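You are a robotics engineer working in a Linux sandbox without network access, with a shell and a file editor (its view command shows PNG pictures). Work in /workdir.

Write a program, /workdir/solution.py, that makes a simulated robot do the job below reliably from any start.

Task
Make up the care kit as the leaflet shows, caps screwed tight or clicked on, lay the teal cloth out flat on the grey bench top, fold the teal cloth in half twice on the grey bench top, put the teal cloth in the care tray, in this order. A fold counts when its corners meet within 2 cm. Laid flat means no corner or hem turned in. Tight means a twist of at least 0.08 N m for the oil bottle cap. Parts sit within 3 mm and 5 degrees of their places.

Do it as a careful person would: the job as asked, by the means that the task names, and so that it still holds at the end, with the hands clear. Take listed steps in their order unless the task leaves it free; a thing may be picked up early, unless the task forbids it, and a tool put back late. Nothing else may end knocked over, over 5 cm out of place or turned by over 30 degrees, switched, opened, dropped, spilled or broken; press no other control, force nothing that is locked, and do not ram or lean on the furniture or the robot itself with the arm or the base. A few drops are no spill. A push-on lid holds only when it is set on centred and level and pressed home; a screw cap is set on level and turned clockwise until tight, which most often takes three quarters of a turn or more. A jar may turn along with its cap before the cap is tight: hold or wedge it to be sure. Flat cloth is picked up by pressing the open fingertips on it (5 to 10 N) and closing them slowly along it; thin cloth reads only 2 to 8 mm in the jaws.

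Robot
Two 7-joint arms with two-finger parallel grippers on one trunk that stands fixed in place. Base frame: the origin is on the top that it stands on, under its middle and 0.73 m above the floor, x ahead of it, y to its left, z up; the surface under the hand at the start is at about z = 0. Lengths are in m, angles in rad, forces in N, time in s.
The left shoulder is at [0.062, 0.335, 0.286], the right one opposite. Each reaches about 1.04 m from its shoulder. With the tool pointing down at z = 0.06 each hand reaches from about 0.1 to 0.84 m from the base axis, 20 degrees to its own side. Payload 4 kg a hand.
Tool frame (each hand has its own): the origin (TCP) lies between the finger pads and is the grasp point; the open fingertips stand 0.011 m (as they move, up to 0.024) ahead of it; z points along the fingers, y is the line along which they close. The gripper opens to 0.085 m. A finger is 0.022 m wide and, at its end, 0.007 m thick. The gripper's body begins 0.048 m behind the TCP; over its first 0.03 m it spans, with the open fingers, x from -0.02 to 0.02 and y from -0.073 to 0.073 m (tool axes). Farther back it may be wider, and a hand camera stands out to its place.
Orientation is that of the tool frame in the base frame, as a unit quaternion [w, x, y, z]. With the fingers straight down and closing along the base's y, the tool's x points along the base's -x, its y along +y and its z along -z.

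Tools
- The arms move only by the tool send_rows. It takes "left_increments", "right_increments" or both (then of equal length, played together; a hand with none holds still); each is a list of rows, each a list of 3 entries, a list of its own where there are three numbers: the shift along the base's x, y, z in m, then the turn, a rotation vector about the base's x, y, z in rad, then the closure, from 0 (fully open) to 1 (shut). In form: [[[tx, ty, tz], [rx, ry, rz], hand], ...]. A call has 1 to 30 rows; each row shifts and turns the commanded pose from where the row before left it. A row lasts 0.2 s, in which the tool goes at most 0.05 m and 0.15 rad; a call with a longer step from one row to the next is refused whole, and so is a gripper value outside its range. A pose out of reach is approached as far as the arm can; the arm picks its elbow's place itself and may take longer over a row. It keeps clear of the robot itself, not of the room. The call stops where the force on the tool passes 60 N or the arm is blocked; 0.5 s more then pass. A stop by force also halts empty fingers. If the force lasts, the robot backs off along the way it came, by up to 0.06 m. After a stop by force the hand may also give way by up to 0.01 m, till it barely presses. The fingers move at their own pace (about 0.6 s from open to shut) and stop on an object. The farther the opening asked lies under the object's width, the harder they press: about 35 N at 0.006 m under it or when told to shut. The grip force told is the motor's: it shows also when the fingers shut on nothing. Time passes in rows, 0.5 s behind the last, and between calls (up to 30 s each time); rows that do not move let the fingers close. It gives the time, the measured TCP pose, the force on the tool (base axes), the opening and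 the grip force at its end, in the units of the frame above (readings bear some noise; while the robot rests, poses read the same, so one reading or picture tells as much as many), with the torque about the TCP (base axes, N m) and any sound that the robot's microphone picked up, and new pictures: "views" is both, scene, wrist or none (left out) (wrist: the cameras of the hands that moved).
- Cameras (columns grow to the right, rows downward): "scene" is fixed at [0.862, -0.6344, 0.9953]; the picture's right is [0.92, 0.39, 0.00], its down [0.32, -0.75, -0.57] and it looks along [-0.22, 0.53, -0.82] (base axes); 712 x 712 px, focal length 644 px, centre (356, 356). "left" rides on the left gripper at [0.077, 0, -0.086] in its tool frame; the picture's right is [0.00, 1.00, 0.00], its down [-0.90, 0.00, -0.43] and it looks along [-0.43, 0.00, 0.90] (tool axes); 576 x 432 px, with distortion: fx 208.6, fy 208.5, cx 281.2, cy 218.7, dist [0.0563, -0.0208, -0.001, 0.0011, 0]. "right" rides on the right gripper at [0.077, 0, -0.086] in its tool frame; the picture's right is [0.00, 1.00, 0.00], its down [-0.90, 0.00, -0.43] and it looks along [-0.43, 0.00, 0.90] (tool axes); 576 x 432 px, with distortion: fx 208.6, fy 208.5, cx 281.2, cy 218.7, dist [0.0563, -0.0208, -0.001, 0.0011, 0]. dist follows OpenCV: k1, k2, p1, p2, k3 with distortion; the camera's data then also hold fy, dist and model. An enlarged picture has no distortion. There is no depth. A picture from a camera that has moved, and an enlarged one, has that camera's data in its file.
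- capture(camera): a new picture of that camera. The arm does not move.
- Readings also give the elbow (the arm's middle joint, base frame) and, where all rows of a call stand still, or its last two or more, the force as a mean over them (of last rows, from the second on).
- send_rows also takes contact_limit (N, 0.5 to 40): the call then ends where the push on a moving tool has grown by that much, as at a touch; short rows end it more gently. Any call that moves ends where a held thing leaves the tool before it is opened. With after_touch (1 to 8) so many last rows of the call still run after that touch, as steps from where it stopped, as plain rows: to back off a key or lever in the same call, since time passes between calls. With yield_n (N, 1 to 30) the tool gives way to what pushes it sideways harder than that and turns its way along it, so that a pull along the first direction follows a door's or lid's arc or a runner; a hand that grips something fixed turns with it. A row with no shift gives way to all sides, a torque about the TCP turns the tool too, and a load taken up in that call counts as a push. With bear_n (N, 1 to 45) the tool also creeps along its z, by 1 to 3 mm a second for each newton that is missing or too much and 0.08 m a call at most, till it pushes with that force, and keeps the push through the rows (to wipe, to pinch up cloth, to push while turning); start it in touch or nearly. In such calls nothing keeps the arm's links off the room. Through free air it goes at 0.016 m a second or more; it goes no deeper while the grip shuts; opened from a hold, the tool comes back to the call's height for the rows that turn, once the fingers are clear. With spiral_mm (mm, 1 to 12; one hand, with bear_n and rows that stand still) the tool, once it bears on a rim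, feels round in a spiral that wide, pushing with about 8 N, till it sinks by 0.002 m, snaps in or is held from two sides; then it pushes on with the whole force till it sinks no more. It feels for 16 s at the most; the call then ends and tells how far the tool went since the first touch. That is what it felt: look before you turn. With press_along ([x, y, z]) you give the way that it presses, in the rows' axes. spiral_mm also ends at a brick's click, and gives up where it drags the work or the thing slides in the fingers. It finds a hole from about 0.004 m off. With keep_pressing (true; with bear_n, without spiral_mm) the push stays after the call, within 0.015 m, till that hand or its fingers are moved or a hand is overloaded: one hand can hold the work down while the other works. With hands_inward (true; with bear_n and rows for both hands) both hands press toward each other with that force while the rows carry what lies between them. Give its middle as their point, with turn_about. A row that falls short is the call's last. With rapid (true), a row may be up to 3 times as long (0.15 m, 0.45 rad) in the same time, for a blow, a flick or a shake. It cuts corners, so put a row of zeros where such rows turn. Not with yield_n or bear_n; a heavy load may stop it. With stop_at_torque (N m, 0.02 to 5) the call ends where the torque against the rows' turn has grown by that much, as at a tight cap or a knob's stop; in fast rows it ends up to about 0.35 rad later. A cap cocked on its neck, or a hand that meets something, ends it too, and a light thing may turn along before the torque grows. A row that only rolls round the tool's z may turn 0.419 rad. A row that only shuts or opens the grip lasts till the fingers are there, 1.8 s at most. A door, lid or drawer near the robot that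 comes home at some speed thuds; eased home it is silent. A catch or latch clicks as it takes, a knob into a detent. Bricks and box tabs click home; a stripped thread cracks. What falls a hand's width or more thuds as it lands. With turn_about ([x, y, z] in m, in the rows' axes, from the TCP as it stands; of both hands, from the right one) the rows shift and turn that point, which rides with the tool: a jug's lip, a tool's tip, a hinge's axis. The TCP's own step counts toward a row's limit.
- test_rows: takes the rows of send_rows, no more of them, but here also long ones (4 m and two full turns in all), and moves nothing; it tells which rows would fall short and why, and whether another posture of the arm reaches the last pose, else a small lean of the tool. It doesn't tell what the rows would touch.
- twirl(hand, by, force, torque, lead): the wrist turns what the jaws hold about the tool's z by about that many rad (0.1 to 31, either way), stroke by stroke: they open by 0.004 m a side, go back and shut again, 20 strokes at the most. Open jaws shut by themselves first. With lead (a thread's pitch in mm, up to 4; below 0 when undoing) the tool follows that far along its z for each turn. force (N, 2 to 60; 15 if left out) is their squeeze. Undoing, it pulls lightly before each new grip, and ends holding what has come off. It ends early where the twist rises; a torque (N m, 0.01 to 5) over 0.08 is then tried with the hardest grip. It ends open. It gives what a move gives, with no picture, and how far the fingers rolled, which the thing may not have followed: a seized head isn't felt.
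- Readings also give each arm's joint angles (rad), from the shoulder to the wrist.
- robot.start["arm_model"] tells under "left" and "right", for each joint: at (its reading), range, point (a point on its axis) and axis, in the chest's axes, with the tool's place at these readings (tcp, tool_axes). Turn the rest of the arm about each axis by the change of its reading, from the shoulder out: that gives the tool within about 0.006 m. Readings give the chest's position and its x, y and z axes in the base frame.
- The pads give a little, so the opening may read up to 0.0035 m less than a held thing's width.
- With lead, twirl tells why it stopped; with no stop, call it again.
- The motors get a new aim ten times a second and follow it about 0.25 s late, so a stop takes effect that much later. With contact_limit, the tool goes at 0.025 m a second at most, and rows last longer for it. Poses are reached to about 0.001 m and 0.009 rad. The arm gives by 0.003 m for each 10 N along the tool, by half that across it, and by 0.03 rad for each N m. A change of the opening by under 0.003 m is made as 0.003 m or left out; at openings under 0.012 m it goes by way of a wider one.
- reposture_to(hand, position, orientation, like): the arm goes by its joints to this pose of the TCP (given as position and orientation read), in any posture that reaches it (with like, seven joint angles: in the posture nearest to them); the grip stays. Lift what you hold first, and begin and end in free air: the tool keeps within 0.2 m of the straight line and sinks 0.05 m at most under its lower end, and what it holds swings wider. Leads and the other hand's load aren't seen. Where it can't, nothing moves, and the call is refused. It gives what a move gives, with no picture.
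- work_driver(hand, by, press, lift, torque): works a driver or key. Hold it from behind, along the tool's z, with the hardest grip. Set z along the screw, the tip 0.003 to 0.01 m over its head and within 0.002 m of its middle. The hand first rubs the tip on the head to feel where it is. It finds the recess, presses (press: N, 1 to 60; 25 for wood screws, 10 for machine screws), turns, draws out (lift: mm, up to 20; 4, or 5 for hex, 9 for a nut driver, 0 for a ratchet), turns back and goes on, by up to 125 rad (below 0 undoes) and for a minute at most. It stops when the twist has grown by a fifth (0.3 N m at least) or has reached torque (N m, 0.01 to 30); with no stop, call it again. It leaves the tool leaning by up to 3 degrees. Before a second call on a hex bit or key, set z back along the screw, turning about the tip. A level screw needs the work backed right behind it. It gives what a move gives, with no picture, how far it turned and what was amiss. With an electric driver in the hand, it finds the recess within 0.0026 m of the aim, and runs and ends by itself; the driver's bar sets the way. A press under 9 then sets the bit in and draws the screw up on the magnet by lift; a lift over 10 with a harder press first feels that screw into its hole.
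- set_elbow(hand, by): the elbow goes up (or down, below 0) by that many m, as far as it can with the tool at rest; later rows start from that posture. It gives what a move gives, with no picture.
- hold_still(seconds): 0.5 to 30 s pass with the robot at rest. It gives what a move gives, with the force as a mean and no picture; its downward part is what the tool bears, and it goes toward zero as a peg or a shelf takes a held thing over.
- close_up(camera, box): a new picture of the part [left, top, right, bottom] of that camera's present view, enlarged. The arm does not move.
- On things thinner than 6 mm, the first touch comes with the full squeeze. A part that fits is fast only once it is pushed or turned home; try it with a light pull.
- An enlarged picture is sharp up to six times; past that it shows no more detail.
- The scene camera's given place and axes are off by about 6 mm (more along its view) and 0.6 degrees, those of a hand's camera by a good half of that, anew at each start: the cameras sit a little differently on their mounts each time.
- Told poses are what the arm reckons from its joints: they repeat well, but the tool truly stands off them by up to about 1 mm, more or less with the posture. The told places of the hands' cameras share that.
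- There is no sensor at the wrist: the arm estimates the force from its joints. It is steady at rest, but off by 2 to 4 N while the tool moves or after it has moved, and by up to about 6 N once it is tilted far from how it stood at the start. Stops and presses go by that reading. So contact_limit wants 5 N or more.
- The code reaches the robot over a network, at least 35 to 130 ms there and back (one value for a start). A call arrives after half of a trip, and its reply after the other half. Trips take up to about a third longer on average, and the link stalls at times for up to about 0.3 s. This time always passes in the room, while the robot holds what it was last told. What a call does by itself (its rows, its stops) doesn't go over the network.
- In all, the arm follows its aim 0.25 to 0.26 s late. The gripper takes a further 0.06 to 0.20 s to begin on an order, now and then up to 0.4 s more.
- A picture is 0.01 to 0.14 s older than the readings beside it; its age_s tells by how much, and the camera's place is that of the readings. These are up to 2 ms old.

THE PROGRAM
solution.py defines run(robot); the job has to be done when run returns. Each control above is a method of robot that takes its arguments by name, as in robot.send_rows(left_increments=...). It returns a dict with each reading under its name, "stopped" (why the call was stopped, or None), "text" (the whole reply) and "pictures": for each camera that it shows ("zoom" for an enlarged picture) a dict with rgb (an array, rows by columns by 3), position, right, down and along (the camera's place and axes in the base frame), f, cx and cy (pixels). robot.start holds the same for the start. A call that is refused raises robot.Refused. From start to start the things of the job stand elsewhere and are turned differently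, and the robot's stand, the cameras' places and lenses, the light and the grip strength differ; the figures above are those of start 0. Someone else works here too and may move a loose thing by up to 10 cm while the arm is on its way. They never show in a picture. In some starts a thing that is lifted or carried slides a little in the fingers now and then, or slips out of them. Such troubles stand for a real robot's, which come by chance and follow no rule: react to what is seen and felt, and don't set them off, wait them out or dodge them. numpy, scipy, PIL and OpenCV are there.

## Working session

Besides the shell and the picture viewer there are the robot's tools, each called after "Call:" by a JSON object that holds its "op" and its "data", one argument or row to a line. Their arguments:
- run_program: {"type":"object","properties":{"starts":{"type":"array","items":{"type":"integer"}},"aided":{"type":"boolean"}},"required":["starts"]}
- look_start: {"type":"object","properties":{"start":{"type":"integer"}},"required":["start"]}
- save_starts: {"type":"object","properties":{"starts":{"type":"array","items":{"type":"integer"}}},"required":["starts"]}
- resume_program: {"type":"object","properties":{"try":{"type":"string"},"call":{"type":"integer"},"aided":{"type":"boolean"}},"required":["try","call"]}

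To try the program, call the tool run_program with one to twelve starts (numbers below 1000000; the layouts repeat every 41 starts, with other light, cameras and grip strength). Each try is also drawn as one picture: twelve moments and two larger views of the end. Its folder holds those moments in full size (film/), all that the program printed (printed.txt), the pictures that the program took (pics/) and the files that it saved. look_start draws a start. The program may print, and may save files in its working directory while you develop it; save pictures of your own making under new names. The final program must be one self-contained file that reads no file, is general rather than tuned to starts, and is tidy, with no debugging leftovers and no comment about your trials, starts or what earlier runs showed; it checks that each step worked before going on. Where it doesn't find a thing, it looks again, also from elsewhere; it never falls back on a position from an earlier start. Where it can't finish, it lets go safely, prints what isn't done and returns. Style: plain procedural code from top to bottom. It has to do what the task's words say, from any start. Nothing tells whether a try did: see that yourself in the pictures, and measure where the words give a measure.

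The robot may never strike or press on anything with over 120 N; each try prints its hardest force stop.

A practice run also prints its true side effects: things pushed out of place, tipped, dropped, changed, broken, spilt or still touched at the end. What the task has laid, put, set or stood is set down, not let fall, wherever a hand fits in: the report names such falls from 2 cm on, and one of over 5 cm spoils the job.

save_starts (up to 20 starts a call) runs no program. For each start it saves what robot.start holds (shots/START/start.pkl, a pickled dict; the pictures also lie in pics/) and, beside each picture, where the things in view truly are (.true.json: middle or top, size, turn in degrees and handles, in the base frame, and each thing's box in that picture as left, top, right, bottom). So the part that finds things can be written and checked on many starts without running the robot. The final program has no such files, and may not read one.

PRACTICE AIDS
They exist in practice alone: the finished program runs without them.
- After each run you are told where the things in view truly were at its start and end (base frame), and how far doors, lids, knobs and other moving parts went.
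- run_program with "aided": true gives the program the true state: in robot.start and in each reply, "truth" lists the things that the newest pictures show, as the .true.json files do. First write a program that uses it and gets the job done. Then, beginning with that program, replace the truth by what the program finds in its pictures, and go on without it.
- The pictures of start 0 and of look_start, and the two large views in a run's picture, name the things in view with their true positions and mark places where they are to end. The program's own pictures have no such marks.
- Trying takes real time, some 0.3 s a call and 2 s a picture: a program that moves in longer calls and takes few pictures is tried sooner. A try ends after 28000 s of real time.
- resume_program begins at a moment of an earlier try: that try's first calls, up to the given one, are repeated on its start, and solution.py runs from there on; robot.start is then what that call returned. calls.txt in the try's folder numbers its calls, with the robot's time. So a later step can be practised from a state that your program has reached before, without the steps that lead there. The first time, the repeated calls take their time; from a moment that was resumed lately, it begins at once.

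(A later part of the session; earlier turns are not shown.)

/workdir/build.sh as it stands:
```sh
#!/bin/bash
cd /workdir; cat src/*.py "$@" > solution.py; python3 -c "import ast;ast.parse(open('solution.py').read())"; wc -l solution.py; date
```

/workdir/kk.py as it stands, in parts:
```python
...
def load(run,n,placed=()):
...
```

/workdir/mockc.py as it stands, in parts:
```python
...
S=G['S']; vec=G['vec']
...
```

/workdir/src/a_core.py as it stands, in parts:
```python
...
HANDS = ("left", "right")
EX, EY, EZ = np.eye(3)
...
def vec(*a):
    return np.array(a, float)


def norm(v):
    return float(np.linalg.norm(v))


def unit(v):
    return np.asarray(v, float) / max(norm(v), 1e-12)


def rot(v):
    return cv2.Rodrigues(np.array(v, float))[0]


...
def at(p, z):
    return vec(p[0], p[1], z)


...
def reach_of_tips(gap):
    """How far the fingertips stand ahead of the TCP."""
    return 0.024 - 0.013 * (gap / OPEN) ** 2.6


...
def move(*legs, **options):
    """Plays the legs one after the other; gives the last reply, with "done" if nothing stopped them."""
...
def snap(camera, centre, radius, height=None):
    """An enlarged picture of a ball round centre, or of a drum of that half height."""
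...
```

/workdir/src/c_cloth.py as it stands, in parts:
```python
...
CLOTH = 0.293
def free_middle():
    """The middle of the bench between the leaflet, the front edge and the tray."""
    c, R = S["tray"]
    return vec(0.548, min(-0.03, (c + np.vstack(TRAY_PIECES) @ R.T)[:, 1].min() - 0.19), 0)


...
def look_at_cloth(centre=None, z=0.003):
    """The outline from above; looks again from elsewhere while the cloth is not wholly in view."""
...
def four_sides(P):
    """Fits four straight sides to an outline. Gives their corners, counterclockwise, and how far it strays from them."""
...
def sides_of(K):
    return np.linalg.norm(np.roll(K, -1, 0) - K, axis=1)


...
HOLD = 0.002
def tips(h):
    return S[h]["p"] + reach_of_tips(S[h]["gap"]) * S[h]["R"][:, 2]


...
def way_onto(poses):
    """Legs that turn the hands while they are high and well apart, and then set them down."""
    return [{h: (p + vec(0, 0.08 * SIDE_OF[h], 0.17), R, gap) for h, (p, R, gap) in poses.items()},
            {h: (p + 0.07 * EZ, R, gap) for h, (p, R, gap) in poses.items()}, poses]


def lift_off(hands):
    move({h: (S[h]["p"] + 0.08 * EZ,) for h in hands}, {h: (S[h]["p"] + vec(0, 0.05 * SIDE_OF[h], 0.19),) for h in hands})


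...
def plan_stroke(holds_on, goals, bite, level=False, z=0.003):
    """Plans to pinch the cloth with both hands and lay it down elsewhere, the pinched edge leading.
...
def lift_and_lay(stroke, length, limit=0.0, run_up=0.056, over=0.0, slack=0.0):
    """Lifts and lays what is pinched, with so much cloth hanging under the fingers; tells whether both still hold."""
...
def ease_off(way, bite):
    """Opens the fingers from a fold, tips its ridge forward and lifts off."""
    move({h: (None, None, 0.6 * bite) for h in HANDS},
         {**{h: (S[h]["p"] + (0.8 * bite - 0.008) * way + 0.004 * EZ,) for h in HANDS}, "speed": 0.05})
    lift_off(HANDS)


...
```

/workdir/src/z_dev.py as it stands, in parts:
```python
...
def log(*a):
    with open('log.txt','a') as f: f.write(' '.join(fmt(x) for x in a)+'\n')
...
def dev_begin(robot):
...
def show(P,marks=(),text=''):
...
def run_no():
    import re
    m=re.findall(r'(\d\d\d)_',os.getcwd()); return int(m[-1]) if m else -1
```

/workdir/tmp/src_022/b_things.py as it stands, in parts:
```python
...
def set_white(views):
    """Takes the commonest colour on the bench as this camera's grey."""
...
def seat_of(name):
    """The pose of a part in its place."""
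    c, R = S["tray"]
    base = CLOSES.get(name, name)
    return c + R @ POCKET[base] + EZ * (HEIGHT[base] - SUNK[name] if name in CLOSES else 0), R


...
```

```bash
cd /workdir && cat exp/c9.py && ls runs | tail -30 && cat runs/026_start14/calls.txt | sed -n 85,150p
```

```text
def run(robot):
    dev_begin(robot); log('CWD',os.getcwd(),time.strftime('%H:%M:%S',time.gmtime()),run_no(),os.listdir('.'))
    n=run_no(); S['sid']=n
    if n<0: n=int(time.time()*1000)
    S['hold']=(0.004,0.003,0.002)[n%3]; log('HOLD',S['hold'])
    ready_arms(); calibrate_left()
    S['things']={n:seat_of(n) for n in NAMES}
    m=free_middle(); way=EX
    for k in range(3):
        P=look_at_cloth(); way=-way
        K=four_sides(P)[0]; c=np.argmax((K+np.roll(K,1,0))@way)
        i,j=[int(np.argmin(np.linalg.norm(P-q,axis=1))) for q in (K[c-1],K[c])]
        bite=0.04; grips=[on_hem(P,i,j,bite),on_hem(P,j,i,bite)]
        stroke=plan_stroke([(*zip(*grips),way)],[(way,m+0.133*way+0.004*EZ)],bite,True)
        show(P,[p for p,_ in grips],'g%.3f'%S['hold'])
        if not stroke: continue
        pinch(stroke['poses']); snap('left',tips('left'),0.04)
        limit=CLOTH-0.019-2*bite
        stroke['span']=max(0.155,min(stroke['span']-0.6*bite,limit))
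        lift_and_lay(stroke,0.262,limit,slack=0.01)
        unpinch({h: rot(EZ * stroke["turn"]) @ d * (bite / 2 + 0.007) for h, d in stroke["closings"].items()}, bite)
        if k==0 and spread(look_at_cloth())<0.6: break
    show(look_at_cloth(),[],'end'); log('END',time.strftime('%H:%M:%S',time.gmtime()))
021_start7
021_start8
021_start9
022_start0
022_start11
022_start12
022_start14
022_start15
022_start17
022_start2
022_start25
022_start4
022_start6
022_start7
022_start9
023_start6
024_start6
025_start6
026_start0
026_start11
026_start12
026_start14
026_start15
026_start17
026_start2
026_start25
026_start4
026_start6
026_start7
026_start9
85 169.6 s close_up
86 170.0 s test_rows
87 174.9 s send_rows
88 176.5 s send_rows
89 178.1 s send_rows
90 178.9 s send_rows
91 183.8 s send_rows
92 183.9 s close_up
93 184.2 s test_rows
94 187.2 s send_rows
95 188.8 s send_rows
96 191.2 s send_rows
97 192.7 s send_rows
98 196.3 s send_rows
99 196.4 s close_up
100 196.8 s test_rows
101 203.6 s send_rows
102 207.2 s send_rows
103 208.2 s send_rows
104 209.1 s send_rows
105 211.5 s send_rows
106 213.7 s send_rows
107 213.8 s close_up
108 216.4 s send_rows
109 218.2 s send_rows
110 219.9 s send_rows
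111 225.4 s send_rows
112 225.5 s close_up
113 225.7 s close_up
114 225.9 s test_rows
115 230.0 s send_rows
116 235.5 s send_rows
117 237.1 s send_rows
118 237.9 s send_rows
119 240.2 s send_rows
120 242.4 s send_rows
121 242.5 s close_up
122 244.7 s send_rows
123 247.5 s send_rows
124 249.9 s send_rows
125 253.9 s send_rows
126 254.0 s close_up
127 254.2 s close_up
128 254.4 s test_rows
129 258.4 s send_rows
130 263.5 s send_rows
131 264.7 s send_rows
132 265.9 s send_rows
133 267.4 s send_rows
134 268.2 s send_rows
135 272.3 s send_rows
136 275.1 s send_rows
137 275.2 s close_up
138 277.4 s send_rows
139 277.6 s close_up
140 280.0 s send_rows
141 281.7 s send_rows
142 286.1 s send_rows
143 286.2 s close_up
144 286.5 s close_up
```

```bash
cd /workdir && cat src/bb_kit.py | sed -n 1,200p
```

```text
# ---------------------------------------------------------------- keeping clear

LOW = {OIL: 0.056, SOAP: 0.046, TIN: 0.0205, OIL_CAP: 0.003, SOAP_CAP: 0.004, LID: 0.0025}
BITE_OF = {OIL: 0.012, SOAP: 0.012, TIN: 0.007, OIL_CAP: 0.007, SOAP_CAP: 0.007, LID: 0.006}
BEARS_AT = {OIL: 0.006, SOAP: 0.006, TIN: 0.006, OIL_CAP: 0.0085, SOAP_CAP: 0.005, LID: 0.005}


def hand_points(gap):
    """Points on the fingers, the gripper's body, its camera and the wrist, in the tool's frame."""
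    tip, half = reach_of_tips(gap), gap / 2
    fingers = [(x, s * (half + y), tip - back)
               for back, wide, thick in ((0, 0.011, 0.007), (0.012, 0.011, 0.012), (0.024, 0.011, 0.014), (0.036, 0.014, 0.024),
                                         (0.048, 0.02, 0.034))
               for x in (-wide, 0, wide) for y in (0, thick) for s in (-1, 1)]
    body = [(x, y, z) for x in (-0.02, 0.02) for y in np.linspace(-0.073, 0.073, 9) for z in (-0.048, -0.075)]
    camera = block((55, 80, 102), (-17, 17), (-73, -110)), block((50, 78), (-48, -16, 16, 48), (-130, -170))
    wrist = rings((-80, 43), (-130, 47), (-190, 48), (-250, 48), (-320, 60))[::4]
    return np.vstack([fingers, body, *camera, wrist])


def off_box(points, c, R, low, high):
    q = (points - c) @ R
    out = np.maximum(vec(*low) - q, q - vec(*high))
    return np.linalg.norm(np.maximum(out, 0), axis=-1) + np.minimum(out.max(-1), 0)


def room(points, but=()):
    """The least distance from these points to anything that stands on the bench or beside it."""
    level = np.eye(3)
    boxes = [(0 * EZ, level, (0, 0.4, 0), (0.367, 0.77, 0.062)), (0 * EZ, level, (0, 0.42, 0), (0.345, 0.75, 0.13)),
             (vec(0.358, 0, 0), rot(-0.63 * EY), (-0.1, -0.11, 0), (0, 0.38, 0.34)),
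             (0 * EZ, level, (0.69, 0.65, 0.28), (0.9, 0.9, 0.34))]
    if "board" in S and "board" not in but:
        boxes.append((*S["board"], (-0.125, -0.065, 0), (0.125, 0.065, 0.008)))
    if "tray" not in but:
        boxes += [(*S["tray"], low / 1000, high / 1000) for low, high in (
            (vec(-99, 59, 0), vec(99, 135, 24.4)), (vec(-99, -135, 0), vec(99, 59, 6)), (vec(-99, -135, 0), vec(-93, 59, 30)),
            (vec(93, -135, 0), vec(99, 59, 30)), (vec(-99, -135, 0), vec(99, -129, 30)))]
    gaps = [off_box(points, *box).min() for box in boxes] + [points[..., 2].min() + 0.004 * ("bench" in but)]
    for name, (c, R) in S["things"].items():
        if name not in but:
            q, r = (points - c) @ R, RADIUS[name]
            if name != OIL:
                q = np.stack([np.hypot(q[..., 0], q[..., 1]), 0 * q[..., 0], q[..., 2]], -1)
            gaps.append(off_box(q, 0 * EZ, level, (-r, -r, 0), (r, r, HEIGHT[name])).min())
    return min(gaps)


def strain(h, p, R):
    """0 for a pose that is easy to reach, 1 at the edge of the reach."""
    span = arm_span(h, p, R)
    return max(0, (span - 0.66) / 0.055, (0.36 - span) / 0.07) ** 2


def travel(p, R, gap=None):
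    """Takes the left hand to a pose by the lowest way that passes clear, going round things while it carries a part."""
    start, R0, load = S["left"]["aim"], S["left"]["aim_R"], S["held"]
    points, stops = hand_points(max(S["left"]["gap"], gap or 0)), []
    if load:
        points = np.vstack([points, S["grip"][0] + np.vstack(PIECES[load])[::3] @ S["grip"][1].T])
        stops = [c + far * heading(a) for c, far in ((p, 0.08), ((start + p) / 2, 0.09)) for a in np.arange(8) * np.pi / 4]
        stops = [q for q in stops if 0.41 < q[0] < 0.68 and (in_compartment(q) or S["tray"][0][1] < q[1] < 0.66)]
    turning, ways = 0.3 * roll_along("left", [(p, R)])[1][0], []
    for z, stop, turn_at in itertools.product(np.arange(min(start[2], p[2]), 0.33, 0.012), [p] + stops, (1, 3)):
        high = max(z, p[2])
        corners = np.array([start, at(start, max(z, start[2])), at(stop, high if stop is p else z), at(stop, high), at(p, high), p])
        lengths = np.linalg.norm(np.diff(corners, axis=0), axis=1)
        lengths[turn_at] = max(lengths[turn_at], turning)
        ways.append((lengths @ (corners[1:, 2] + corners[:-1, 2]), corners[1:], [R0] * turn_at + [R] * (5 - turn_at)))
    for _, corners, axes in sorted(ways, key=lambda way: way[0]):
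        legs = [{"left": (q, leaned("left", q, A) if q[2] > p[2] else A, gap), "speed": 0.18} for q, A in zip(corners, axes)]
        swept = rows_for(legs[:1] + [dict(leg, speed=0.08) for leg in legs[1:4]])["left"][len(rows_for(legs[:1])["left"]) - 1:]
        if room(np.array([q + points @ A.T for q, A, _ in swept]), [load]) > 0.011:
            break
    trace("WAY", corners[:4])
    return done(move(*[part for leg in legs for part in (leg, {})][:-1]))


# ---------------------------------------------------------------- looking for the parts

def look_round(h, centre, stations, radius):
    """Pictures of a spot from places round it, taken in the order that suits the wrist."""
    if abs(wrap(yaw_of(S[h]["R"]) - stations[-1][3])) < abs(wrap(yaw_of(S[h]["R"]) - stations[0][3])):
        stations = stations[::-1]
    views = []
    if S[h]["p"][2] < 0.2:
        go(h, at(S[h]["p"], 0.22), down(yaw_of(S[h]["R"])) if S[h]["p"][2] > 0.12 else None)
    for x, y, z, yaw in stations:
        p = hand_for_eye(h, centre + vec(x, y, z), down(yaw))
        go(h, p, leaned(h, p, down(yaw)), None if S["held"] else OPEN)
        views.append(snap(h, centre, radius, 0.0))
    return views


def look_over_goods(shift):
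    stations = ((-0.1, 0, 0.4, 0), (-0.02, 0.15, 0.4, -np.pi / 2), (0.07, 0, 0.4, -np.pi), (-0.02, -0.16, 0.4, -1.5 * np.pi))
    return look_round("left", GOODS + shift * EY, stations, 0.28)


def calibrate_left():
    """Finds the tray, and from its edges as seen from far and near the camera's true place on the hand."""
    for shift in (0, -0.16, 0.08):
        views = look_over_goods(shift)
        set_white(views)
        if find_tray(views, np.zeros(6)):
            near = [(*(0.04 * heading(yaw))[:2], 0.22, yaw) for yaw in (-0.25 * np.pi, -0.75 * np.pi, -1.25 * np.pi)]
            views += look_round("left", S["tray"][0], near, 0.18)
            if keep_tray(*fit_tray(*S["tray"], views, S["left"]["mount"])):
                return
    raise Failed("the tray was not found")


def off_seat(name):
    """How far a part is beside its place, how far above it, and how far it leans."""
    c, R = S["things"][name]
    off = middle_of(name, c, R) - middle_of(name, *seat_of(name))
    return norm(off[:2]), off[2], np.arccos(min(R[2, 2], 1))


def is_home(name):
    beside, above, lean = off_seat(name)
    return beside < 0.003 and abs(above) < 0.002 and lean < 0.08 + 0.06 * (name in CLOSES)


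def survey():
    """Finds the tray, the board and the parts anew, and looks again from elsewhere while something is missing."""
    missing = ["tray"]
    for shift in (0, 0.08, -0.16, -0.4):
        views = look_over_goods(shift)
        if "tray" in missing:
            if not find_tray(views):
                continue
            board = rectangle(views, "board", 0.008)
            if board:
                S["board"] = board[0], rot(EZ * board[1])
            missing = [name for name in (LID, OIL_CAP, SOAP_CAP, OIL, TIN, SOAP) if name != S["held"]]
        for name in missing:
            capped = any(CLOSES.get(cap) == name and off_seat(cap)[0] < 0.015 for cap in S["things"])
            if not (capped and name in S["placed"]):
                find_part(name, views)
        missing = [name for name in missing if name not in S["things"]]
        if not missing:
            break
    trace("survey")
    if missing:
        raise Failed("not found: " + ", ".join(missing))
    S["placed"] = [name for name in S["placed"] if is_home(name)]


def follow(name):
    """Looks whether a loose part is still where it was, and takes its place anew from close by."""
    c, R = S["things"][name]
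    v = snap("left", middle_of(name, c, R), 0.5 * np.hypot(HEIGHT[name], 2 * RADIUS[name]) + 0.012)
    upright = R[2, 2] > 0.9999
    loose = (0.004, 0.004, 1e-4, 1e-3, 1e-3, 0.1) if upright else (0.001, 0.001, 0.001, 0.01, 0.01, 0.02)
    c1, R1, merit = fit_part(name, c, R, [v], (0.004, 0.003, 0.002, 0.001, 0.001), loose)
    trace("FOLLOW", name, merit, 1000 * (c1 - c), np.degrees(rotvec(R1 @ R.T)))
    S["things"][name] = c1, R1
    return merit > 0.7


# ---------------------------------------------------------------- making up the kit

def grasp_on(name, side, lean, low, short):
    """The tool's pose in a part's own frame."""
    R = down(side, lean)
    hold = low + BITE_OF[name] * np.cos(lean) + 0.011 * abs(np.sin(lean))
    bite = BITE_OF[name]
    if abs(lean) > 1:
        hold, bite = (low - 0.008 if name in (OIL, SOAP) else HEIGHT[name] / 2), 0.007
    return hold * EZ - (reach_of_tips(2 * RADIUS[name]) - bite + short) * R[:, 2], R


def tool_for(c, R):
    """The tool's pose that brings the part in the hand to the pose c, R."""
    axes = R @ S["grip"][1].T
    return c - axes @ S["grip"][0], axes


def ways_to_set(name, grasp, aside, before=()):
    """Poses for a part held in this grasp, on its seat or aside in the tray's compartment, the easiest first."""
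    points, ways = grasp[0] + hand_points(2 * RADIUS[name] + 0.008) @ grasp[1].T, []
    stance = np.eye(3)
    if aside and grasp[1][2, 2] > -0.6:
        up = -unit(grasp[1][:, 2] * (1, 1, 0))
        stance = np.array([-EZ, np.cross(up, -EZ), up])
    for yaw in np.arange(0, 2 * np.pi, np.pi / 2 if name == OIL and not aside else np.pi / 12):
        c, R = seat_of(name)[0], S["tray"][1] @ rot(EZ * yaw) @ stance
        if aside:
            c = S["tray"][0] + S["tray"][1] @ vec(0, -0.04, 0.006) - at(R[:, 2], 0) * HEIGHT[name] / 2
            c = c + EZ * RADIUS[name] * (R[2, 2] < 0.5)
        p, axes = c + R @ grasp[0], R @ grasp[1]
        clear = room(c + points @ R.T, (name, "tray", CLOSES.get(name)))
        most, turns = roll_along("left", [*before, (p, axes)])
        cost = 3 * strain("left", p + 0.035 * EZ, axes) + 300 * max(0, 0.012 - clear) + 0.06 * sum(turns) + 2 * max(0, most - 2.6)
        if aside:
            cost += 2 + (R[2, 2] < 0.5) * (5 + 3 * strain("left", c + 0.04 * (EZ + R[:, 2]), frame(-R[:, 2] - EZ, np.cross(R[:, 2], EZ))))
        elif name in CLOSES:
```

View /workdir/start0/pics/000_scene.png

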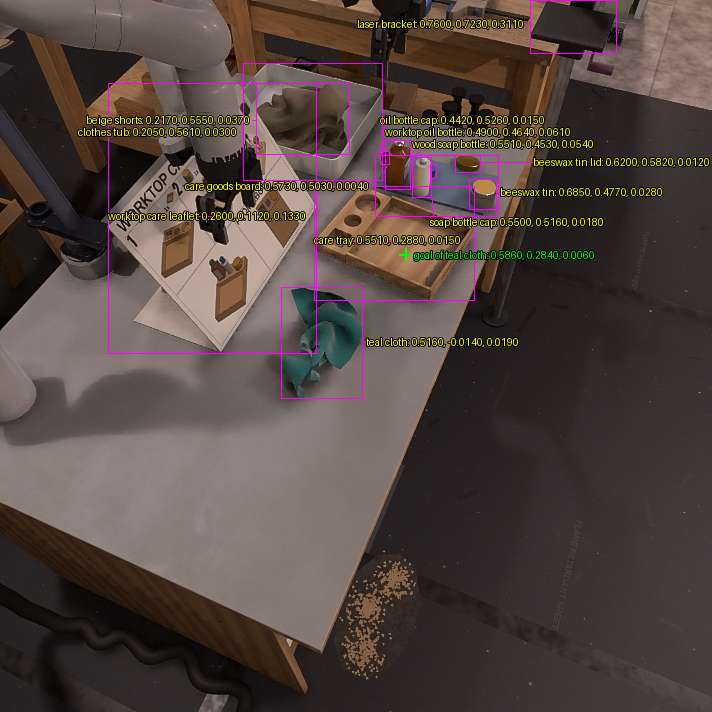

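```bash
cd /workdir && cat src/b_sight.py | sed -n 1,121p | grep -n "def \|white" ; grep -n "def set_white" -A14 src/*.py; grep -n "def tinted" -A16 src/*.py; sed -n 400,466p src/bb_kit.py; grep -n "TRUTH\|SIDES\|GAPS\|STROKE" runs/026_start14/log.txt | tail -12; python3 - <<'E'
import pickle,glob
f=sorted(glob.glob('/workdir/runs/026_start14/v*.pkl'))[-1]
t=pickle.load(open(f,'rb'))['truth']
for k in t:
    if 'tray' in k or 'cloth' in k: print(k,t[k])
E
```

```text
5:def rings(*levels, square=0.0):
13:def along_loop(points, way, step):
21:def hull_in(v, points):
29:def covered(pixels, hull, margin):
34:def silhouette(pieces, c, R, v):
50:def sample(image, uv):
54:def in_picture(v, uv, margin=3):
58:def smooth(v):
64:def nearest_edges(image, uv, normals, reach):
81:def fit(edges, c, R, views, reaches, loose, image=smooth, mount=None):
90:    def state(x):
94:    def gaps(x):
src/b_things.py:91:def set_white(views):
src/b_things.py-92-    """Takes the commonest colour on the bench as this camera's grey."""
src/b_things.py-93-    plans = [plan_view(v, vec(0.55, v["p"][1], 0), 0.17, pitch=0.004, image=smooth(v) + 2) for v in views]
src/b_things.py-94-    colours = np.vstack([flat[seen] for flat, seen in plans])
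src/b_things.py-95-    warmth = np.log(colours[:, 0] / colours[:, 2])
src/b_things.py-96-    counts, bounds = np.histogram(warmth, 200, (-1, 1))
src/b_things.py-97-    common = bounds[np.argmax(ndimage.gaussian_filter1d(counts * 1.0, 1.5))] + 0.005
src/b_things.py-98-    S[views[0]["camera"]]["white"] = np.median(colours[abs(warmth - common) < 0.04], 0)
src/b_things.py-99-
src/b_things.py-100-
src/b_things.py-101-def tinted(v, name):
src/b_things.py-102-    """Where the picture shows the colour of a thing."""
src/b_things.py-103-    if "tints" not in v:
src/b_things.py-104-        r, light, b = np.moveaxis(np.log((smooth(v) + 2) / S[v["camera"]]["white"]), -1, 0)
src/b_things.py-105-        red, blue = r - light, b - light
src/b_things.py:101:def tinted(v, name):
src/b_things.py-102-    """Where the picture shows the colour of a thing."""
src/b_things.py-103-    if "tints" not in v:
src/b_things.py-104-        r, light, b = np.moveaxis(np.log((smooth(v) + 2) / S[v["camera"]]["white"]), -1, 0)
src/b_things.py-105-        red, blue = r - light, b - light
src/b_things.py-106-        around = cv2.medianBlur(np.ascontiguousarray(v["rgb"][..., 1]), int(0.1 * min(v["f"], 1200)) * 2 + 1)
src/b_things.py-107-        amber = red > np.minimum(0.11 - 0.55 * np.minimum(blue, 0), 0.44)
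src/b_things.py-108-        yellow = (blue < -0.1 - 1.7 * red) & (blue < -0.35) & (red > 0.03) & (red < 0.32)
src/b_things.py-109-        gold = yellow & (blue < -0.9 + 0.5 * np.maximum(light - 0.4, 0))
src/b_things.py-110-        v["tints"] = {
src/b_things.py-111-            OIL: amber, TIN: yellow & ~gold & (light > 0), LID: yellow,
src/b_things.py-112-            SOAP: (abs(red) < 0.06) & (abs(blue + 0.02) < 0.07) & (smooth(v)[..., 1] > 1.17 * around) & (light > 0.12),
src/b_things.py-113-            OIL_CAP: (red < -0.17) & (blue < -0.13) & (blue < 0.35 * red), SOAP_CAP: (blue > 0.3) & (red < -0.15),
src/b_things.py-114-            "tray": (red > 0.1) & (blue < -0.15) & ~amber & ~yellow,
src/b_things.py-115-            "board": (red < -0.09) & (red > -0.27) & (blue > 0.08) & (blue < 0.26),
src/b_things.py-116-            "cloth": (red < -0.24) & (abs(blue) < 0.26) & (blue > 0.35 * red) & (blue < -0.4 * red) & (light > -2.3)}
src/b_things.py-117-    return v["tints"][name].astype(np.float32)
    p = cap + EZ * (grasp_on(OIL_CAP, 0, 0, LOW[OIL_CAP], 0)[0][2] - HEIGHT[OIL_CAP] / 2)
    R, gap = down(yaw_of(S["left"]["R"])), 2 * RADIUS[OIL_CAP] + 0.01
    if norm(S["left"]["p"] - p) > 0.03 and not travel(p + 0.04 * EZ, R, gap):
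        return False
    go("left", p, R, gap, speed=0.1)
    to_go = 2 * np.pi * off_seat(OIL_CAP)[1] / 0.003
    for by in (float(np.clip(to_go, 1.5, 11.5)), 1.5, 1.5, 1.5, 1.5, 1.5):
        reply = note(S["robot"].twirl(hand="left", by=by, force=20, torque=0.13, lead=3))
        resync("left")
        S["left"]["grip"] = closure(S["left"]["gap"])
        trace("TWIRL", reply["fingers rolled"], reply["stopped"], S["left"]["p"])
        if reply["stopped"]:
            break
    let_go(OIL_CAP)
    return "twist" in (reply["stopped"] or "")


def put_in_place(name):
    """One go at a part; tells whether it felt as it should."""
    beside, above, lean = off_seat(name)
    if name in CLOSES and beside < 0.003 and above < BEARS_AT[name] and lean < 0.14:
        return screw_tight() if name == OIL_CAP else press_home(name)
    grasp, gap, aside = plan_grasp(name)
    if not take(name, grasp, gap):
        return False
    if aside or not any(holding(name) and set_in(name) for _ in range(3)):
        set_aside(name) if holding(name) else let_go(name)
        return False
    S["things"][name] = in_hand()
    if name == OIL_CAP:
        S["things"][name] = at(seat_of(name)[0], min(in_hand()[0][2], seat_of(name)[0][2] + 0.006)), seat_of(name)[1]
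        go("left", gap=2 * RADIUS[name] + 0.01)
        return screw_tight()
    if name in CLOSES and not clicked():
        push_down(17)
    let_go(name)
    return name not in CLOSES or clicked() or press_home(name)


def by_joints(h):
    """Takes an arm by its joints to an easy posture on its own side."""
    x, y, z, w = Rotation.from_matrix(down(-np.pi)).as_quat()
    try:
        note(S["robot"].reposture_to(hand=h, position=[0.5, 0.42 * SIDE_OF[h], 0.33], orientation=[w, x, y, z],
                                     like=[0.4, 0.4, 0.5, 1.5, -0.2, 1.3, 0.3]))
    except S["robot"].Refused as refusal:
        trace("REFUSED", str(refusal))
    resync(h)


def ready_arms():
    move({h: (at(S[h]["p"], 0.33), None, OPEN) for h in HANDS}, {"right": (vec(0.45, -0.22, 0.33), down(-np.pi / 2))})
    if abs(S["left"]["q"][0] - 0.5) > 0.8 or S["left"]["q"][6] > 0:
        by_joints("left")


def make_kit():
    """Stands the containers in their pockets and closes them; each part counts once it is both felt and seen home."""
    calibrate_left()
    for _ in range(24):
        survey()
        todo = [name for name in (TIN, OIL, SOAP, OIL_CAP, SOAP_CAP, LID) if name not in S["placed"]]
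        if not todo:
            return
        if put_in_place(todo[0]):
            S["placed"].append(todo[0])
    raise Failed("not in place: " + ", ".join(todo))
127:STROKE 1.971 [2.0, 4.0, -178.0, 362.0] 0.2559 [0.0998, -0.995, 0.0]
128:TRUTH 14 fold 0.040 A0.99 0.98 0.008 pairs [292.0, 293.0, 293.0, 295.0, 413.0, 417.0] ((0.688 0.119 0.001) (0.695 -0.174 0.001) (0.403 -0.185 0.001) (0.393 0.108 0.005))
132:GAPS (0.002 0.002) (10.3 12.0) 0.04 7
141:SIDES 0.0035 [0.2966, 0.1452, 0.2933, 0.1436]
143:STROKE 0.4624 [96.0, -6.0, -84.0, 96.0] 0.1084 [1.0, 0.0, 0.0]
144:TRUTH 14 fold 0.084 A0.50 0.5 0.015 pairs [6.0, 6.0, 295.0, 296.0, 296.0, 296.0] ((0.688 0.089 0.002) (0.689 0.083 0.001) (0.394 0.058 0.001) (0.394 0.06 0.007))
148:GAPS (0.004 0.0036) (7.8 6.6) 0.084 10
157:SIDES 0.0062 [0.1534, 0.1517, 0.1472, 0.1464]
159:STROKE 0.4135 [91.0, 2.0, -89.0, 91.0] 0.1104 [0.9991, 0.0423, -0.0]
160:TRUTH 14 stow 0 A0.26 0.27 0.023 pairs [4.0, 11.0, 11.0, 11.0, 13.0, 16.0] ((0.485 0.079 0.002) (0.477 0.071 0.002) (0.475 0.067 0.002) (0.484 0.071 0.01))
166:GAPS (0.0056 0.0036) (10.2 5.2) 0.064 10
176:TRUTH 14 end A0.22 0.23 0.034 pairs [4.0, 5.0, 8.0, 13.0, 14.0, 14.0] ((0.498 0.37 0.008) (0.496 0.366 0.009) (0.496 0.363 0.012) (0.509 0.363 0.014))
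care tray {'name': 'care tray', 'centre': [0.543, 0.292, 0.015], 'size': [0.198, 0.27, 0.03], 'yaw': 92.0, 'tilt': 0, 'foot_top_z': [0.0, 0.03]}
teal cloth {'name': 'teal cloth', 'centre': [0.558, 0.296, 0.011], 'corners': [[0.491, 0.223, 0.007], [0.619, 0.222, 0.01], [0.619, 0.367, 0.011], [0.498, 0.37, 0.008]], 'top_z': 0.034, 'own_corners': [[0.498, 0.37, 0.008], [0.496, 0.366, 0.009], [0.496, 0.363, 0.012], [0.509, 0.363, 0.014]], 'lies_open': 0.23}
care tray top {'name': 'care tray', 'top': [0.578, 0.293, 0.006], 'size': [0.186, 0.188], 'yaw': 92.0}
clothes tub {'name': 'clothes tub', 'centre': [0.205, 0.561, 0.03], 'size': [0.32, 0.29, 0.06], 'yaw': -180.0, 'tilt': 0, 'foot_top_z': [0.0, 0.06]}
scrap tray {'name': 'scrap tray', 'centre': [0.49, -0.362, -0.373], 'size': [0.17, 0.15, 0.03], 'yaw': 90.0, 'tilt': 0, 'foot_top_z': [-0.388, -0.358]}
```

```bash
cd /workdir && cat > exp/e1.py <<'E'
def corners(tag,zoom=None):
    if zoom is None: snap('scene',vec(0.55,0,0),0.2)
    else: snap('scene',zoom,0.07)
    C=np.array(TRUTH['teal cloth']['own_corners']); d=np.sort([norm(C[i]-C[j]) for i in range(4) for j in range(i)])
    log('C',tag,np.round(1000*C).astype(int).tolist(),'pairs',np.round(1000*d).astype(int).tolist(),'top',TRUTH['teal cloth']['top_z'],'gap',[S[h]['gap'] for h in HANDS],'tipz',[tips(h)[2] for h in HANDS])
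    return C
def fake():
    snap('scene',vec(0.55,0.1,0),0.4); t=TRUTH['care tray']
    S['tray']=(at(t['centre'],0),rot(EZ*np.radians(t['yaw']))); S['things']={n:seat_of(n) for n in NAMES}
    set_white([snap('left',vec(0.55,0,0),0.29,0.0)])
def sweep(stroke,outer,bite,step,force):
    inner={h:p+reach_of_tips(bite)*R[:,2]-outer*bite/2 for h,(p,R,g) in stroke['poses'].items()}
    def pose(h,g,z=0):
        R=rot(np.cross(EZ,outer)*np.arctan2(step,max(g,0.018)+0.007))@stroke['poses'][h][1]
        y=R[:,1]*np.sign(R[:,1]@outer)
        return inner[h]+z*EZ+y*g/2-reach_of_tips(g)*R[:,2],R,g
    move(*way_onto({h:pose(h,bite) for h in HANDS}))
    move({'left':(),'right':(),'rows':3},bear_n=force)
    corners('pressed',tips('right'))
    dz={h:S[h]['p'][2]-pose(h,bite)[0][2] for h in HANDS}
    gaps=np.linspace(bite,0.014,7)[1:]
    move(*[{h:pose(h,g,dz[h]) for h in HANDS} for g in gaps[:3]],bear_n=force); corners('half',tips('right'))
    dz={h:S[h]['p'][2]-pose(h,gaps[2])[0][2] for h in HANDS}
    move(*[{h:pose(h,g,dz[h]) for h in HANDS} for g in gaps[3:]],{**{h:pose(h,HOLD,dz[h]) for h in HANDS},'rows':2},{'rows':3},bear_n=force); corners('shut',tips('right'))
    move({h:(S[h]['p']+0.014*EZ,) for h in HANDS},{'rows':1})
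    log('GAPS',[S[h]['gap'] for h in HANDS],[S[h]['squeeze'] for h in HANDS])
def run(robot):
    dev_begin(robot); n=run_no(); S['sid']=n; v=(n-27)%5; fake()
    bite,force,inset,stop=[(0.07,10,0.018,0),(0.07,4,0.018,0),(0.07,22,0.018,0),(0.07,10,0.035,0),(0.07,10,0.018,0.028)][v]
    log('VARIANT',bite,force,inset,stop)
    m=free_middle(); P=look_at_cloth(); C=corners('start'); way=EX
    K=four_sides(P)[0]; k=int(np.argmax(sides_of(K)[:2]))
    a,b=sorted([(K[k]+K[k+1])/2,(K[k+2]+K[k-1])/2],key=lambda p:norm(p-C.mean(0))); along=np.cross(EZ,unit(a-b))
    stroke=plan_stroke([([(a-inset*unit(a-b),along),(b+0.018*unit(a-b),along)],s*along) for s in (1,-1)],[(way,m+0.03*EY+0.04*way+0.01*EZ)],bite,z=0.005)
    move(*way_onto(stroke['poses'])); still={h:() for h in HANDS}
    move({**still,'rows':3},bear_n=force); corners('pressed',tips('right'))
    for g in (0.056,0.042,0.028,0.016,HOLD):
        if g<stop:
            if g>0.01: move({h:(S[h]['p']+0.005*EZ,) for h in HANDS})
            move({**{h:(None,None,g) for h in HANDS},'rows':3})
        else: move({**{h:(None,None,g) for h in HANDS},'rows':2,'ease':g>0.01},{'rows':1},bear_n=force)
        corners('g%.3f'%g,tips('right'))
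    move({h:(S[h]['p']+0.014*EZ,) for h in HANDS},{'rows':1}); log('GAPS',[S[h]['gap'] for h in HANDS],[S[h]['squeeze'] for h in HANDS])
    stroke['span']-=0.004
    lift_and_lay(stroke,(CLOTH-bite)/2+0.002); corners('laid',tips('right'))
    ease_off(way,bite)
    P=look_at_cloth(); corners('fold2'); show(P,[],'fold2'); snap('left',P.mean(0),0.12,0.0)
    depth,step=[(0.04,0.003),(0.04,0.005),(0.05,0.004),(0.032,0.004),(0.04,0.002)][v]; bite=depth+0.008; outer=way
    K=four_sides(P)[0]; k=np.argmax((K+np.roll(K,1,0))@outer); along=unit(K[k]-K[k-1]); outer=np.cross(along,EZ)
    grips=[(K[k]-0.02*along-(depth-bite/2)*outer,outer),(K[k-1]+0.02*along-(depth-bite/2)*outer,outer)]
    c,R=S['tray']; length=CLOTH/2-depth+0.004
    stroke=plan_stroke([(grips,outer)],[(-R[:,1],c+R@vec(0,0.043-length,0.017))],bite,z=0.009)
    log('STOW',depth,step)
    sweep(stroke,outer,bite,step,6)
    stroke['start']=stroke['start']-outer*bite/2; stroke['span']-=0.004
    lift_and_lay(stroke,length+0.005,run_up=0.024,over=0.04); corners('in tray',tips('right'))
    move({**{h:(S[h]['p']+stroke['way']*0.02,None,0.044) for h in HANDS},'rows':4,'ease':True}); lift_off(HANDS)
    P=look_at_cloth(S['tray'][0]-0.035*S['tray'][1][:,1],0.01); corners('end'); show(P,[],'end'); snap('left',P.mean(0),0.12,0.0)
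E
./build.sh exp/e1.py; cat mockc.py | head -50
```

```text
1801 solution.py
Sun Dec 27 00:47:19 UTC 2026
import sys,os,glob,numpy as np,time
from mock import *
src=open('/workdir/solution.py').read()
os.makedirs('tmp/mock',exist_ok=True); os.system('rm -f tmp/mock/*'); os.chdir('tmp/mock')
G={}; exec(compile(src,'solution.py','exec'),G)
S=G['S']; vec=G['vec']
pics=[f for f in sorted(glob.glob('/workdir/runs/013_start9/v*.pkl')) if pickle.load(open(f,'rb'))['camera']!='scene']
robot=Mock(9,pics); G['dev_begin'](robot)
S['tray']=(vec(0.54,0.29,0),G['rot'](vec(0,0,float(sys.argv[1]) if len(sys.argv)>1 else 1.6)))
S['things']={n:G['seat_of'](n) for n in G['NAMES']}
S['left']['white']=np.array([120,120,120.])
v=G['snap']('left',vec(.5,0,0),.3,0.0); G['set_white']([v]); robot.k=0
S['tries']=6; S['sid']=int(sys.argv[2])
t=time.time()
try: G['open_cloth']()
except G['Failed'] as e: print(e)
def rect(c,a,b,yaw):
    K=[c+G['rot'](vec(0,0,yaw))@vec(x*a/2,y*b/2,0) for x,y in((1,1),(-1,1),(-1,-1),(1,-1))]
    return np.vstack([np.linspace(p,q,int(np.linalg.norm(q-p)*1000),endpoint=False) for p,q in zip(K,K[1:]+K[:1])])
m=G['free_middle'](); EX,EY,EZ=np.eye(3); heading=G['heading']
P=rect(m,.293,.293,0.05); G['smooth_out'](P)
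print(G['fold'](P,[(heading(a),m+0.03*EY+0.058*heading(a)+0.007*EZ) for a in (np.pi/2+0.1,-np.pi/2+0.1,np.pi/2-0.1,-np.pi/2-0.1)],(.04,.052),7))
P=rect(m+.03*EY,.293,.148,0.05)
way=EX*np.sign(-S['tray'][1][:,1]@vec(1,0.3,0))
print(G['fold'](P,[(way,m+0.03*EY+0.058*way+0.01*EZ)],(.084,),10))
P=rect(m+.03*EY,.148,.148,0.05)
print(G['stow'](P,way,0),G['stow'](P,way,1)); print(time.time()-t)
```

Call:
{"op": "resume_program", "data": {
  "try": "026_start14",
  "call": 113,
  "aided": true
}}

```text
start 14: the program ran to its end; ended at 290 s after 57 calls; force stops 0; side effects: none; picture: runs/027_start14/film.png
truly, at the start (base frame, m): care tray middle [0.543, 0.292, 0.015], turned 92.0 degrees; beeswax tin middle [0.683, 0.454, 0.028], turned -80.0 degrees; wood soap bottle middle [0.56, 0.464, 0.054], turned 90.0 degrees; worktop oil bottle middle [0.476, 0.464, 0.061], turned 90.0 degrees; oil bottle cap middle [0.483, 0.576, 0.013], turned 5.0 degrees; soap bottle cap middle [0.612, 0.542, 0.018], turned -115.0 degrees; beeswax tin lid middle [0.62, 0.62, 0.007], turned -136.0 degrees; teal cloth middle [0.583, 0.059, 0.02], its own corners [[0.635, -0.045, 0.002], [0.607, 0.063, 0.004], [0.471, 0.118, 0.001], [0.634, 0.059, 0.049]], 19% lying open; grey bench top top [0.34, 0.113, 0.0], turned 90.0 degrees; care tray top [0.578, 0.293, 0.006], turned 92.0 degrees; worktop care leaflet middle [0.26, 0.112, 0.133], turned 90.0 degrees; care goods board middle [0.56, 0.5, 0.004], turned 90.0 degrees; beige shorts middle [0.217, 0.555, 0.037], its own corners (two of the hem, then the upper outer ends) [[0.226, 0.606, 0.005], [0.107, 0.599, 0.005], [0.094, 0.49, 0.009], [0.244, 0.465, 0.007]], the middle of its top edge [0.139, 0.536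, 0.005], 19% lying open; clothes tub middle [0.205, 0.561, 0.03], turned -180.0 degrees; laser bracket middle [0.76, 0.723, 0.311], slid to -0.0 (shut 0.0, open 0.16)
truly, at the end (base frame, m): care tray middle [0.543, 0.292, 0.015], turned 92.0 degrees; beeswax tin middle [0.683, 0.454, 0.028], turned -80.0 degrees; wood soap bottle middle [0.56, 0.464, 0.054], turned 90.0 degrees; worktop oil bottle middle [0.476, 0.464, 0.061], turned 90.0 degrees; oil bottle cap middle [0.483, 0.576, 0.013], turned 5.0 degrees; soap bottle cap middle [0.612, 0.542, 0.018], turned -115.0 degrees; beeswax tin lid middle [0.62, 0.62, 0.007], turned -136.0 degrees; teal cloth middle [0.571, 0.301, 0.011], its own corners [[0.515, 0.381, 0.008], [0.511, 0.372, 0.008], [0.511, 0.376, 0.008], [0.508, 0.376, 0.014]], 25% lying open; grey bench top top [0.34, 0.113, 0.0], turned 90.0 degrees; care tray top [0.578, 0.293, 0.006], turned 92.0 degrees; care goods board middle [0.56, 0.5, 0.004], turned 90.0 degrees; worktop care leaflet middle [0.26, 0.112, 0.133], turned 90.0 degrees
truly, parts that move: laser bracket slides from 0 (shut) to 160 (open) mm: -0 at the start, -0 to -0 on the way, -0 at the end; laser pole crank turns from 0 (shut) to 2880 (open) degrees: -0 at the start, -0 to -0 on the way, -0 at the end
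```

```bash
cd /workdir && ls runs | tail -1 && grep -v "^  " runs/027*/log.txt
```

```text
027_start14
VARIANT 0.07 10 0.018 0
C start ((688 89 2) (689 83 1) (394 58 1) (394 60 7)) pairs (6 6 295 296 296 296) top 0.015 gap (0.0852 0.0848) tipz (0.3328 0.2689)
STROKE 0.4567 [96.0, -6.0, -84.0, 96.0] 0.1067 [1.0, 0.0, 0.0]
C pressed ((688 89 2) (689 83 1) (394 58 1) (395 60 7)) pairs (6 6 294 295 296 296) top 0.013 gap (0.0716 0.0708) tipz (0.0032 0.002)
C g0.056 ((683 90 2) (684 85 1) (403 60 1) (404 62 7)) pairs (5 6 280 281 282 282) top 0.019 gap (0.056 0.0564) tipz (0.0034 0.002)
C g0.042 ((675 90 1) (677 85 1) (410 61 1) (411 63 7)) pairs (5 6 265 267 267 268) top 0.028 gap (0.042 0.042) tipz (0.0034 0.0025)
C g0.028 ((668 90 1) (670 84 1) (417 62 1) (419 63 7)) pairs (6 6 251 252 253 254) top 0.031 gap (0.0276 0.0276) tipz (0.0036 0.0026)
C g0.016 ((662 89 1) (664 83 1) (423 62 1) (424 63 7)) pairs (6 6 239 241 241 242) top 0.032 gap (0.0156 0.016) tipz (0.0036 0.0027)
C g0.002 ((656 88 1) (658 82 1) (425 61 1) (425 62 7)) pairs (6 6 233 233 234 234) top 0.032 gap (0.004 0.0044) tipz (0.003 0.0023)
GAPS (0.004 0.004) (9.3 7.2)
C laid ((482 78 2) (472 71 2) (471 76 3) (470 73 8)) pairs (5 6 7 11 12 14) top 0.039 gap (0.004 0.004) tipz (0.0117 0.0106)
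C fold2 ((482 78 2) (472 71 2) (471 76 3) (470 74 9)) pairs (5 6 8 11 12 14) top 0.014 gap (0.0852 0.0852) tipz (0.3323 0.2686)
TRUTH 27 fold2 A0.25 0.26 0.014 pairs [5.0, 6.0, 8.0, 11.0, 12.0, 14.0] ((0.482 0.078 0.002) (0.472 0.071 0.002) (0.471 0.076 0.003) (0.47 0.074 0.009))
STROKE 0.4291 [89.0, 3.0, -91.0, 89.0] 0.1077 [0.9994, 0.0349, -0.0]
STOW 0.04 0.003
C pressed ((482 78 2) (472 71 2) (471 76 3) (470 74 9)) pairs (5 6 8 11 12 14) top 0.014 gap (0.0484 0.0484) tipz (0.004 0.0025)
C half ((484 79 1) (474 72 2) (474 77 3) (473 75 8)) pairs (5 5 7 10 12 14) top 0.022 gap (0.0308 0.0304) tipz (0.0033 0.0027)
C shut ((486 89 1) (476 84 2) (479 89 3) (478 88 8)) pairs (5 6 7 7 11 11) top 0.029 gap (0.0064 0.0108) tipz (0.0034 0.0026)
GAPS (0.0064 0.01) (14.9 17.8)
C in tray ((513 380 7) (509 370 8) (509 374 9) (507 375 15)) pairs (4 6 7 9 11 11) top 0.043 gap (0.006 0.01) tipz (0.0173 0.0209)
C end ((515 381 8) (511 372 8) (511 376 8) (508 376 14)) pairs (4 6 7 8 10 10) top 0.028 gap (0.0848 0.0852) tipz (0.3334 0.2696)
TRUTH 27 end A0.23 0.25 0.028 pairs [4.0, 6.0, 7.0, 8.0, 10.0, 10.0] ((0.515 0.381 0.008) (0.511 0.372 0.008) (0.511 0.376 0.008) (0.508 0.376 0.014))
```

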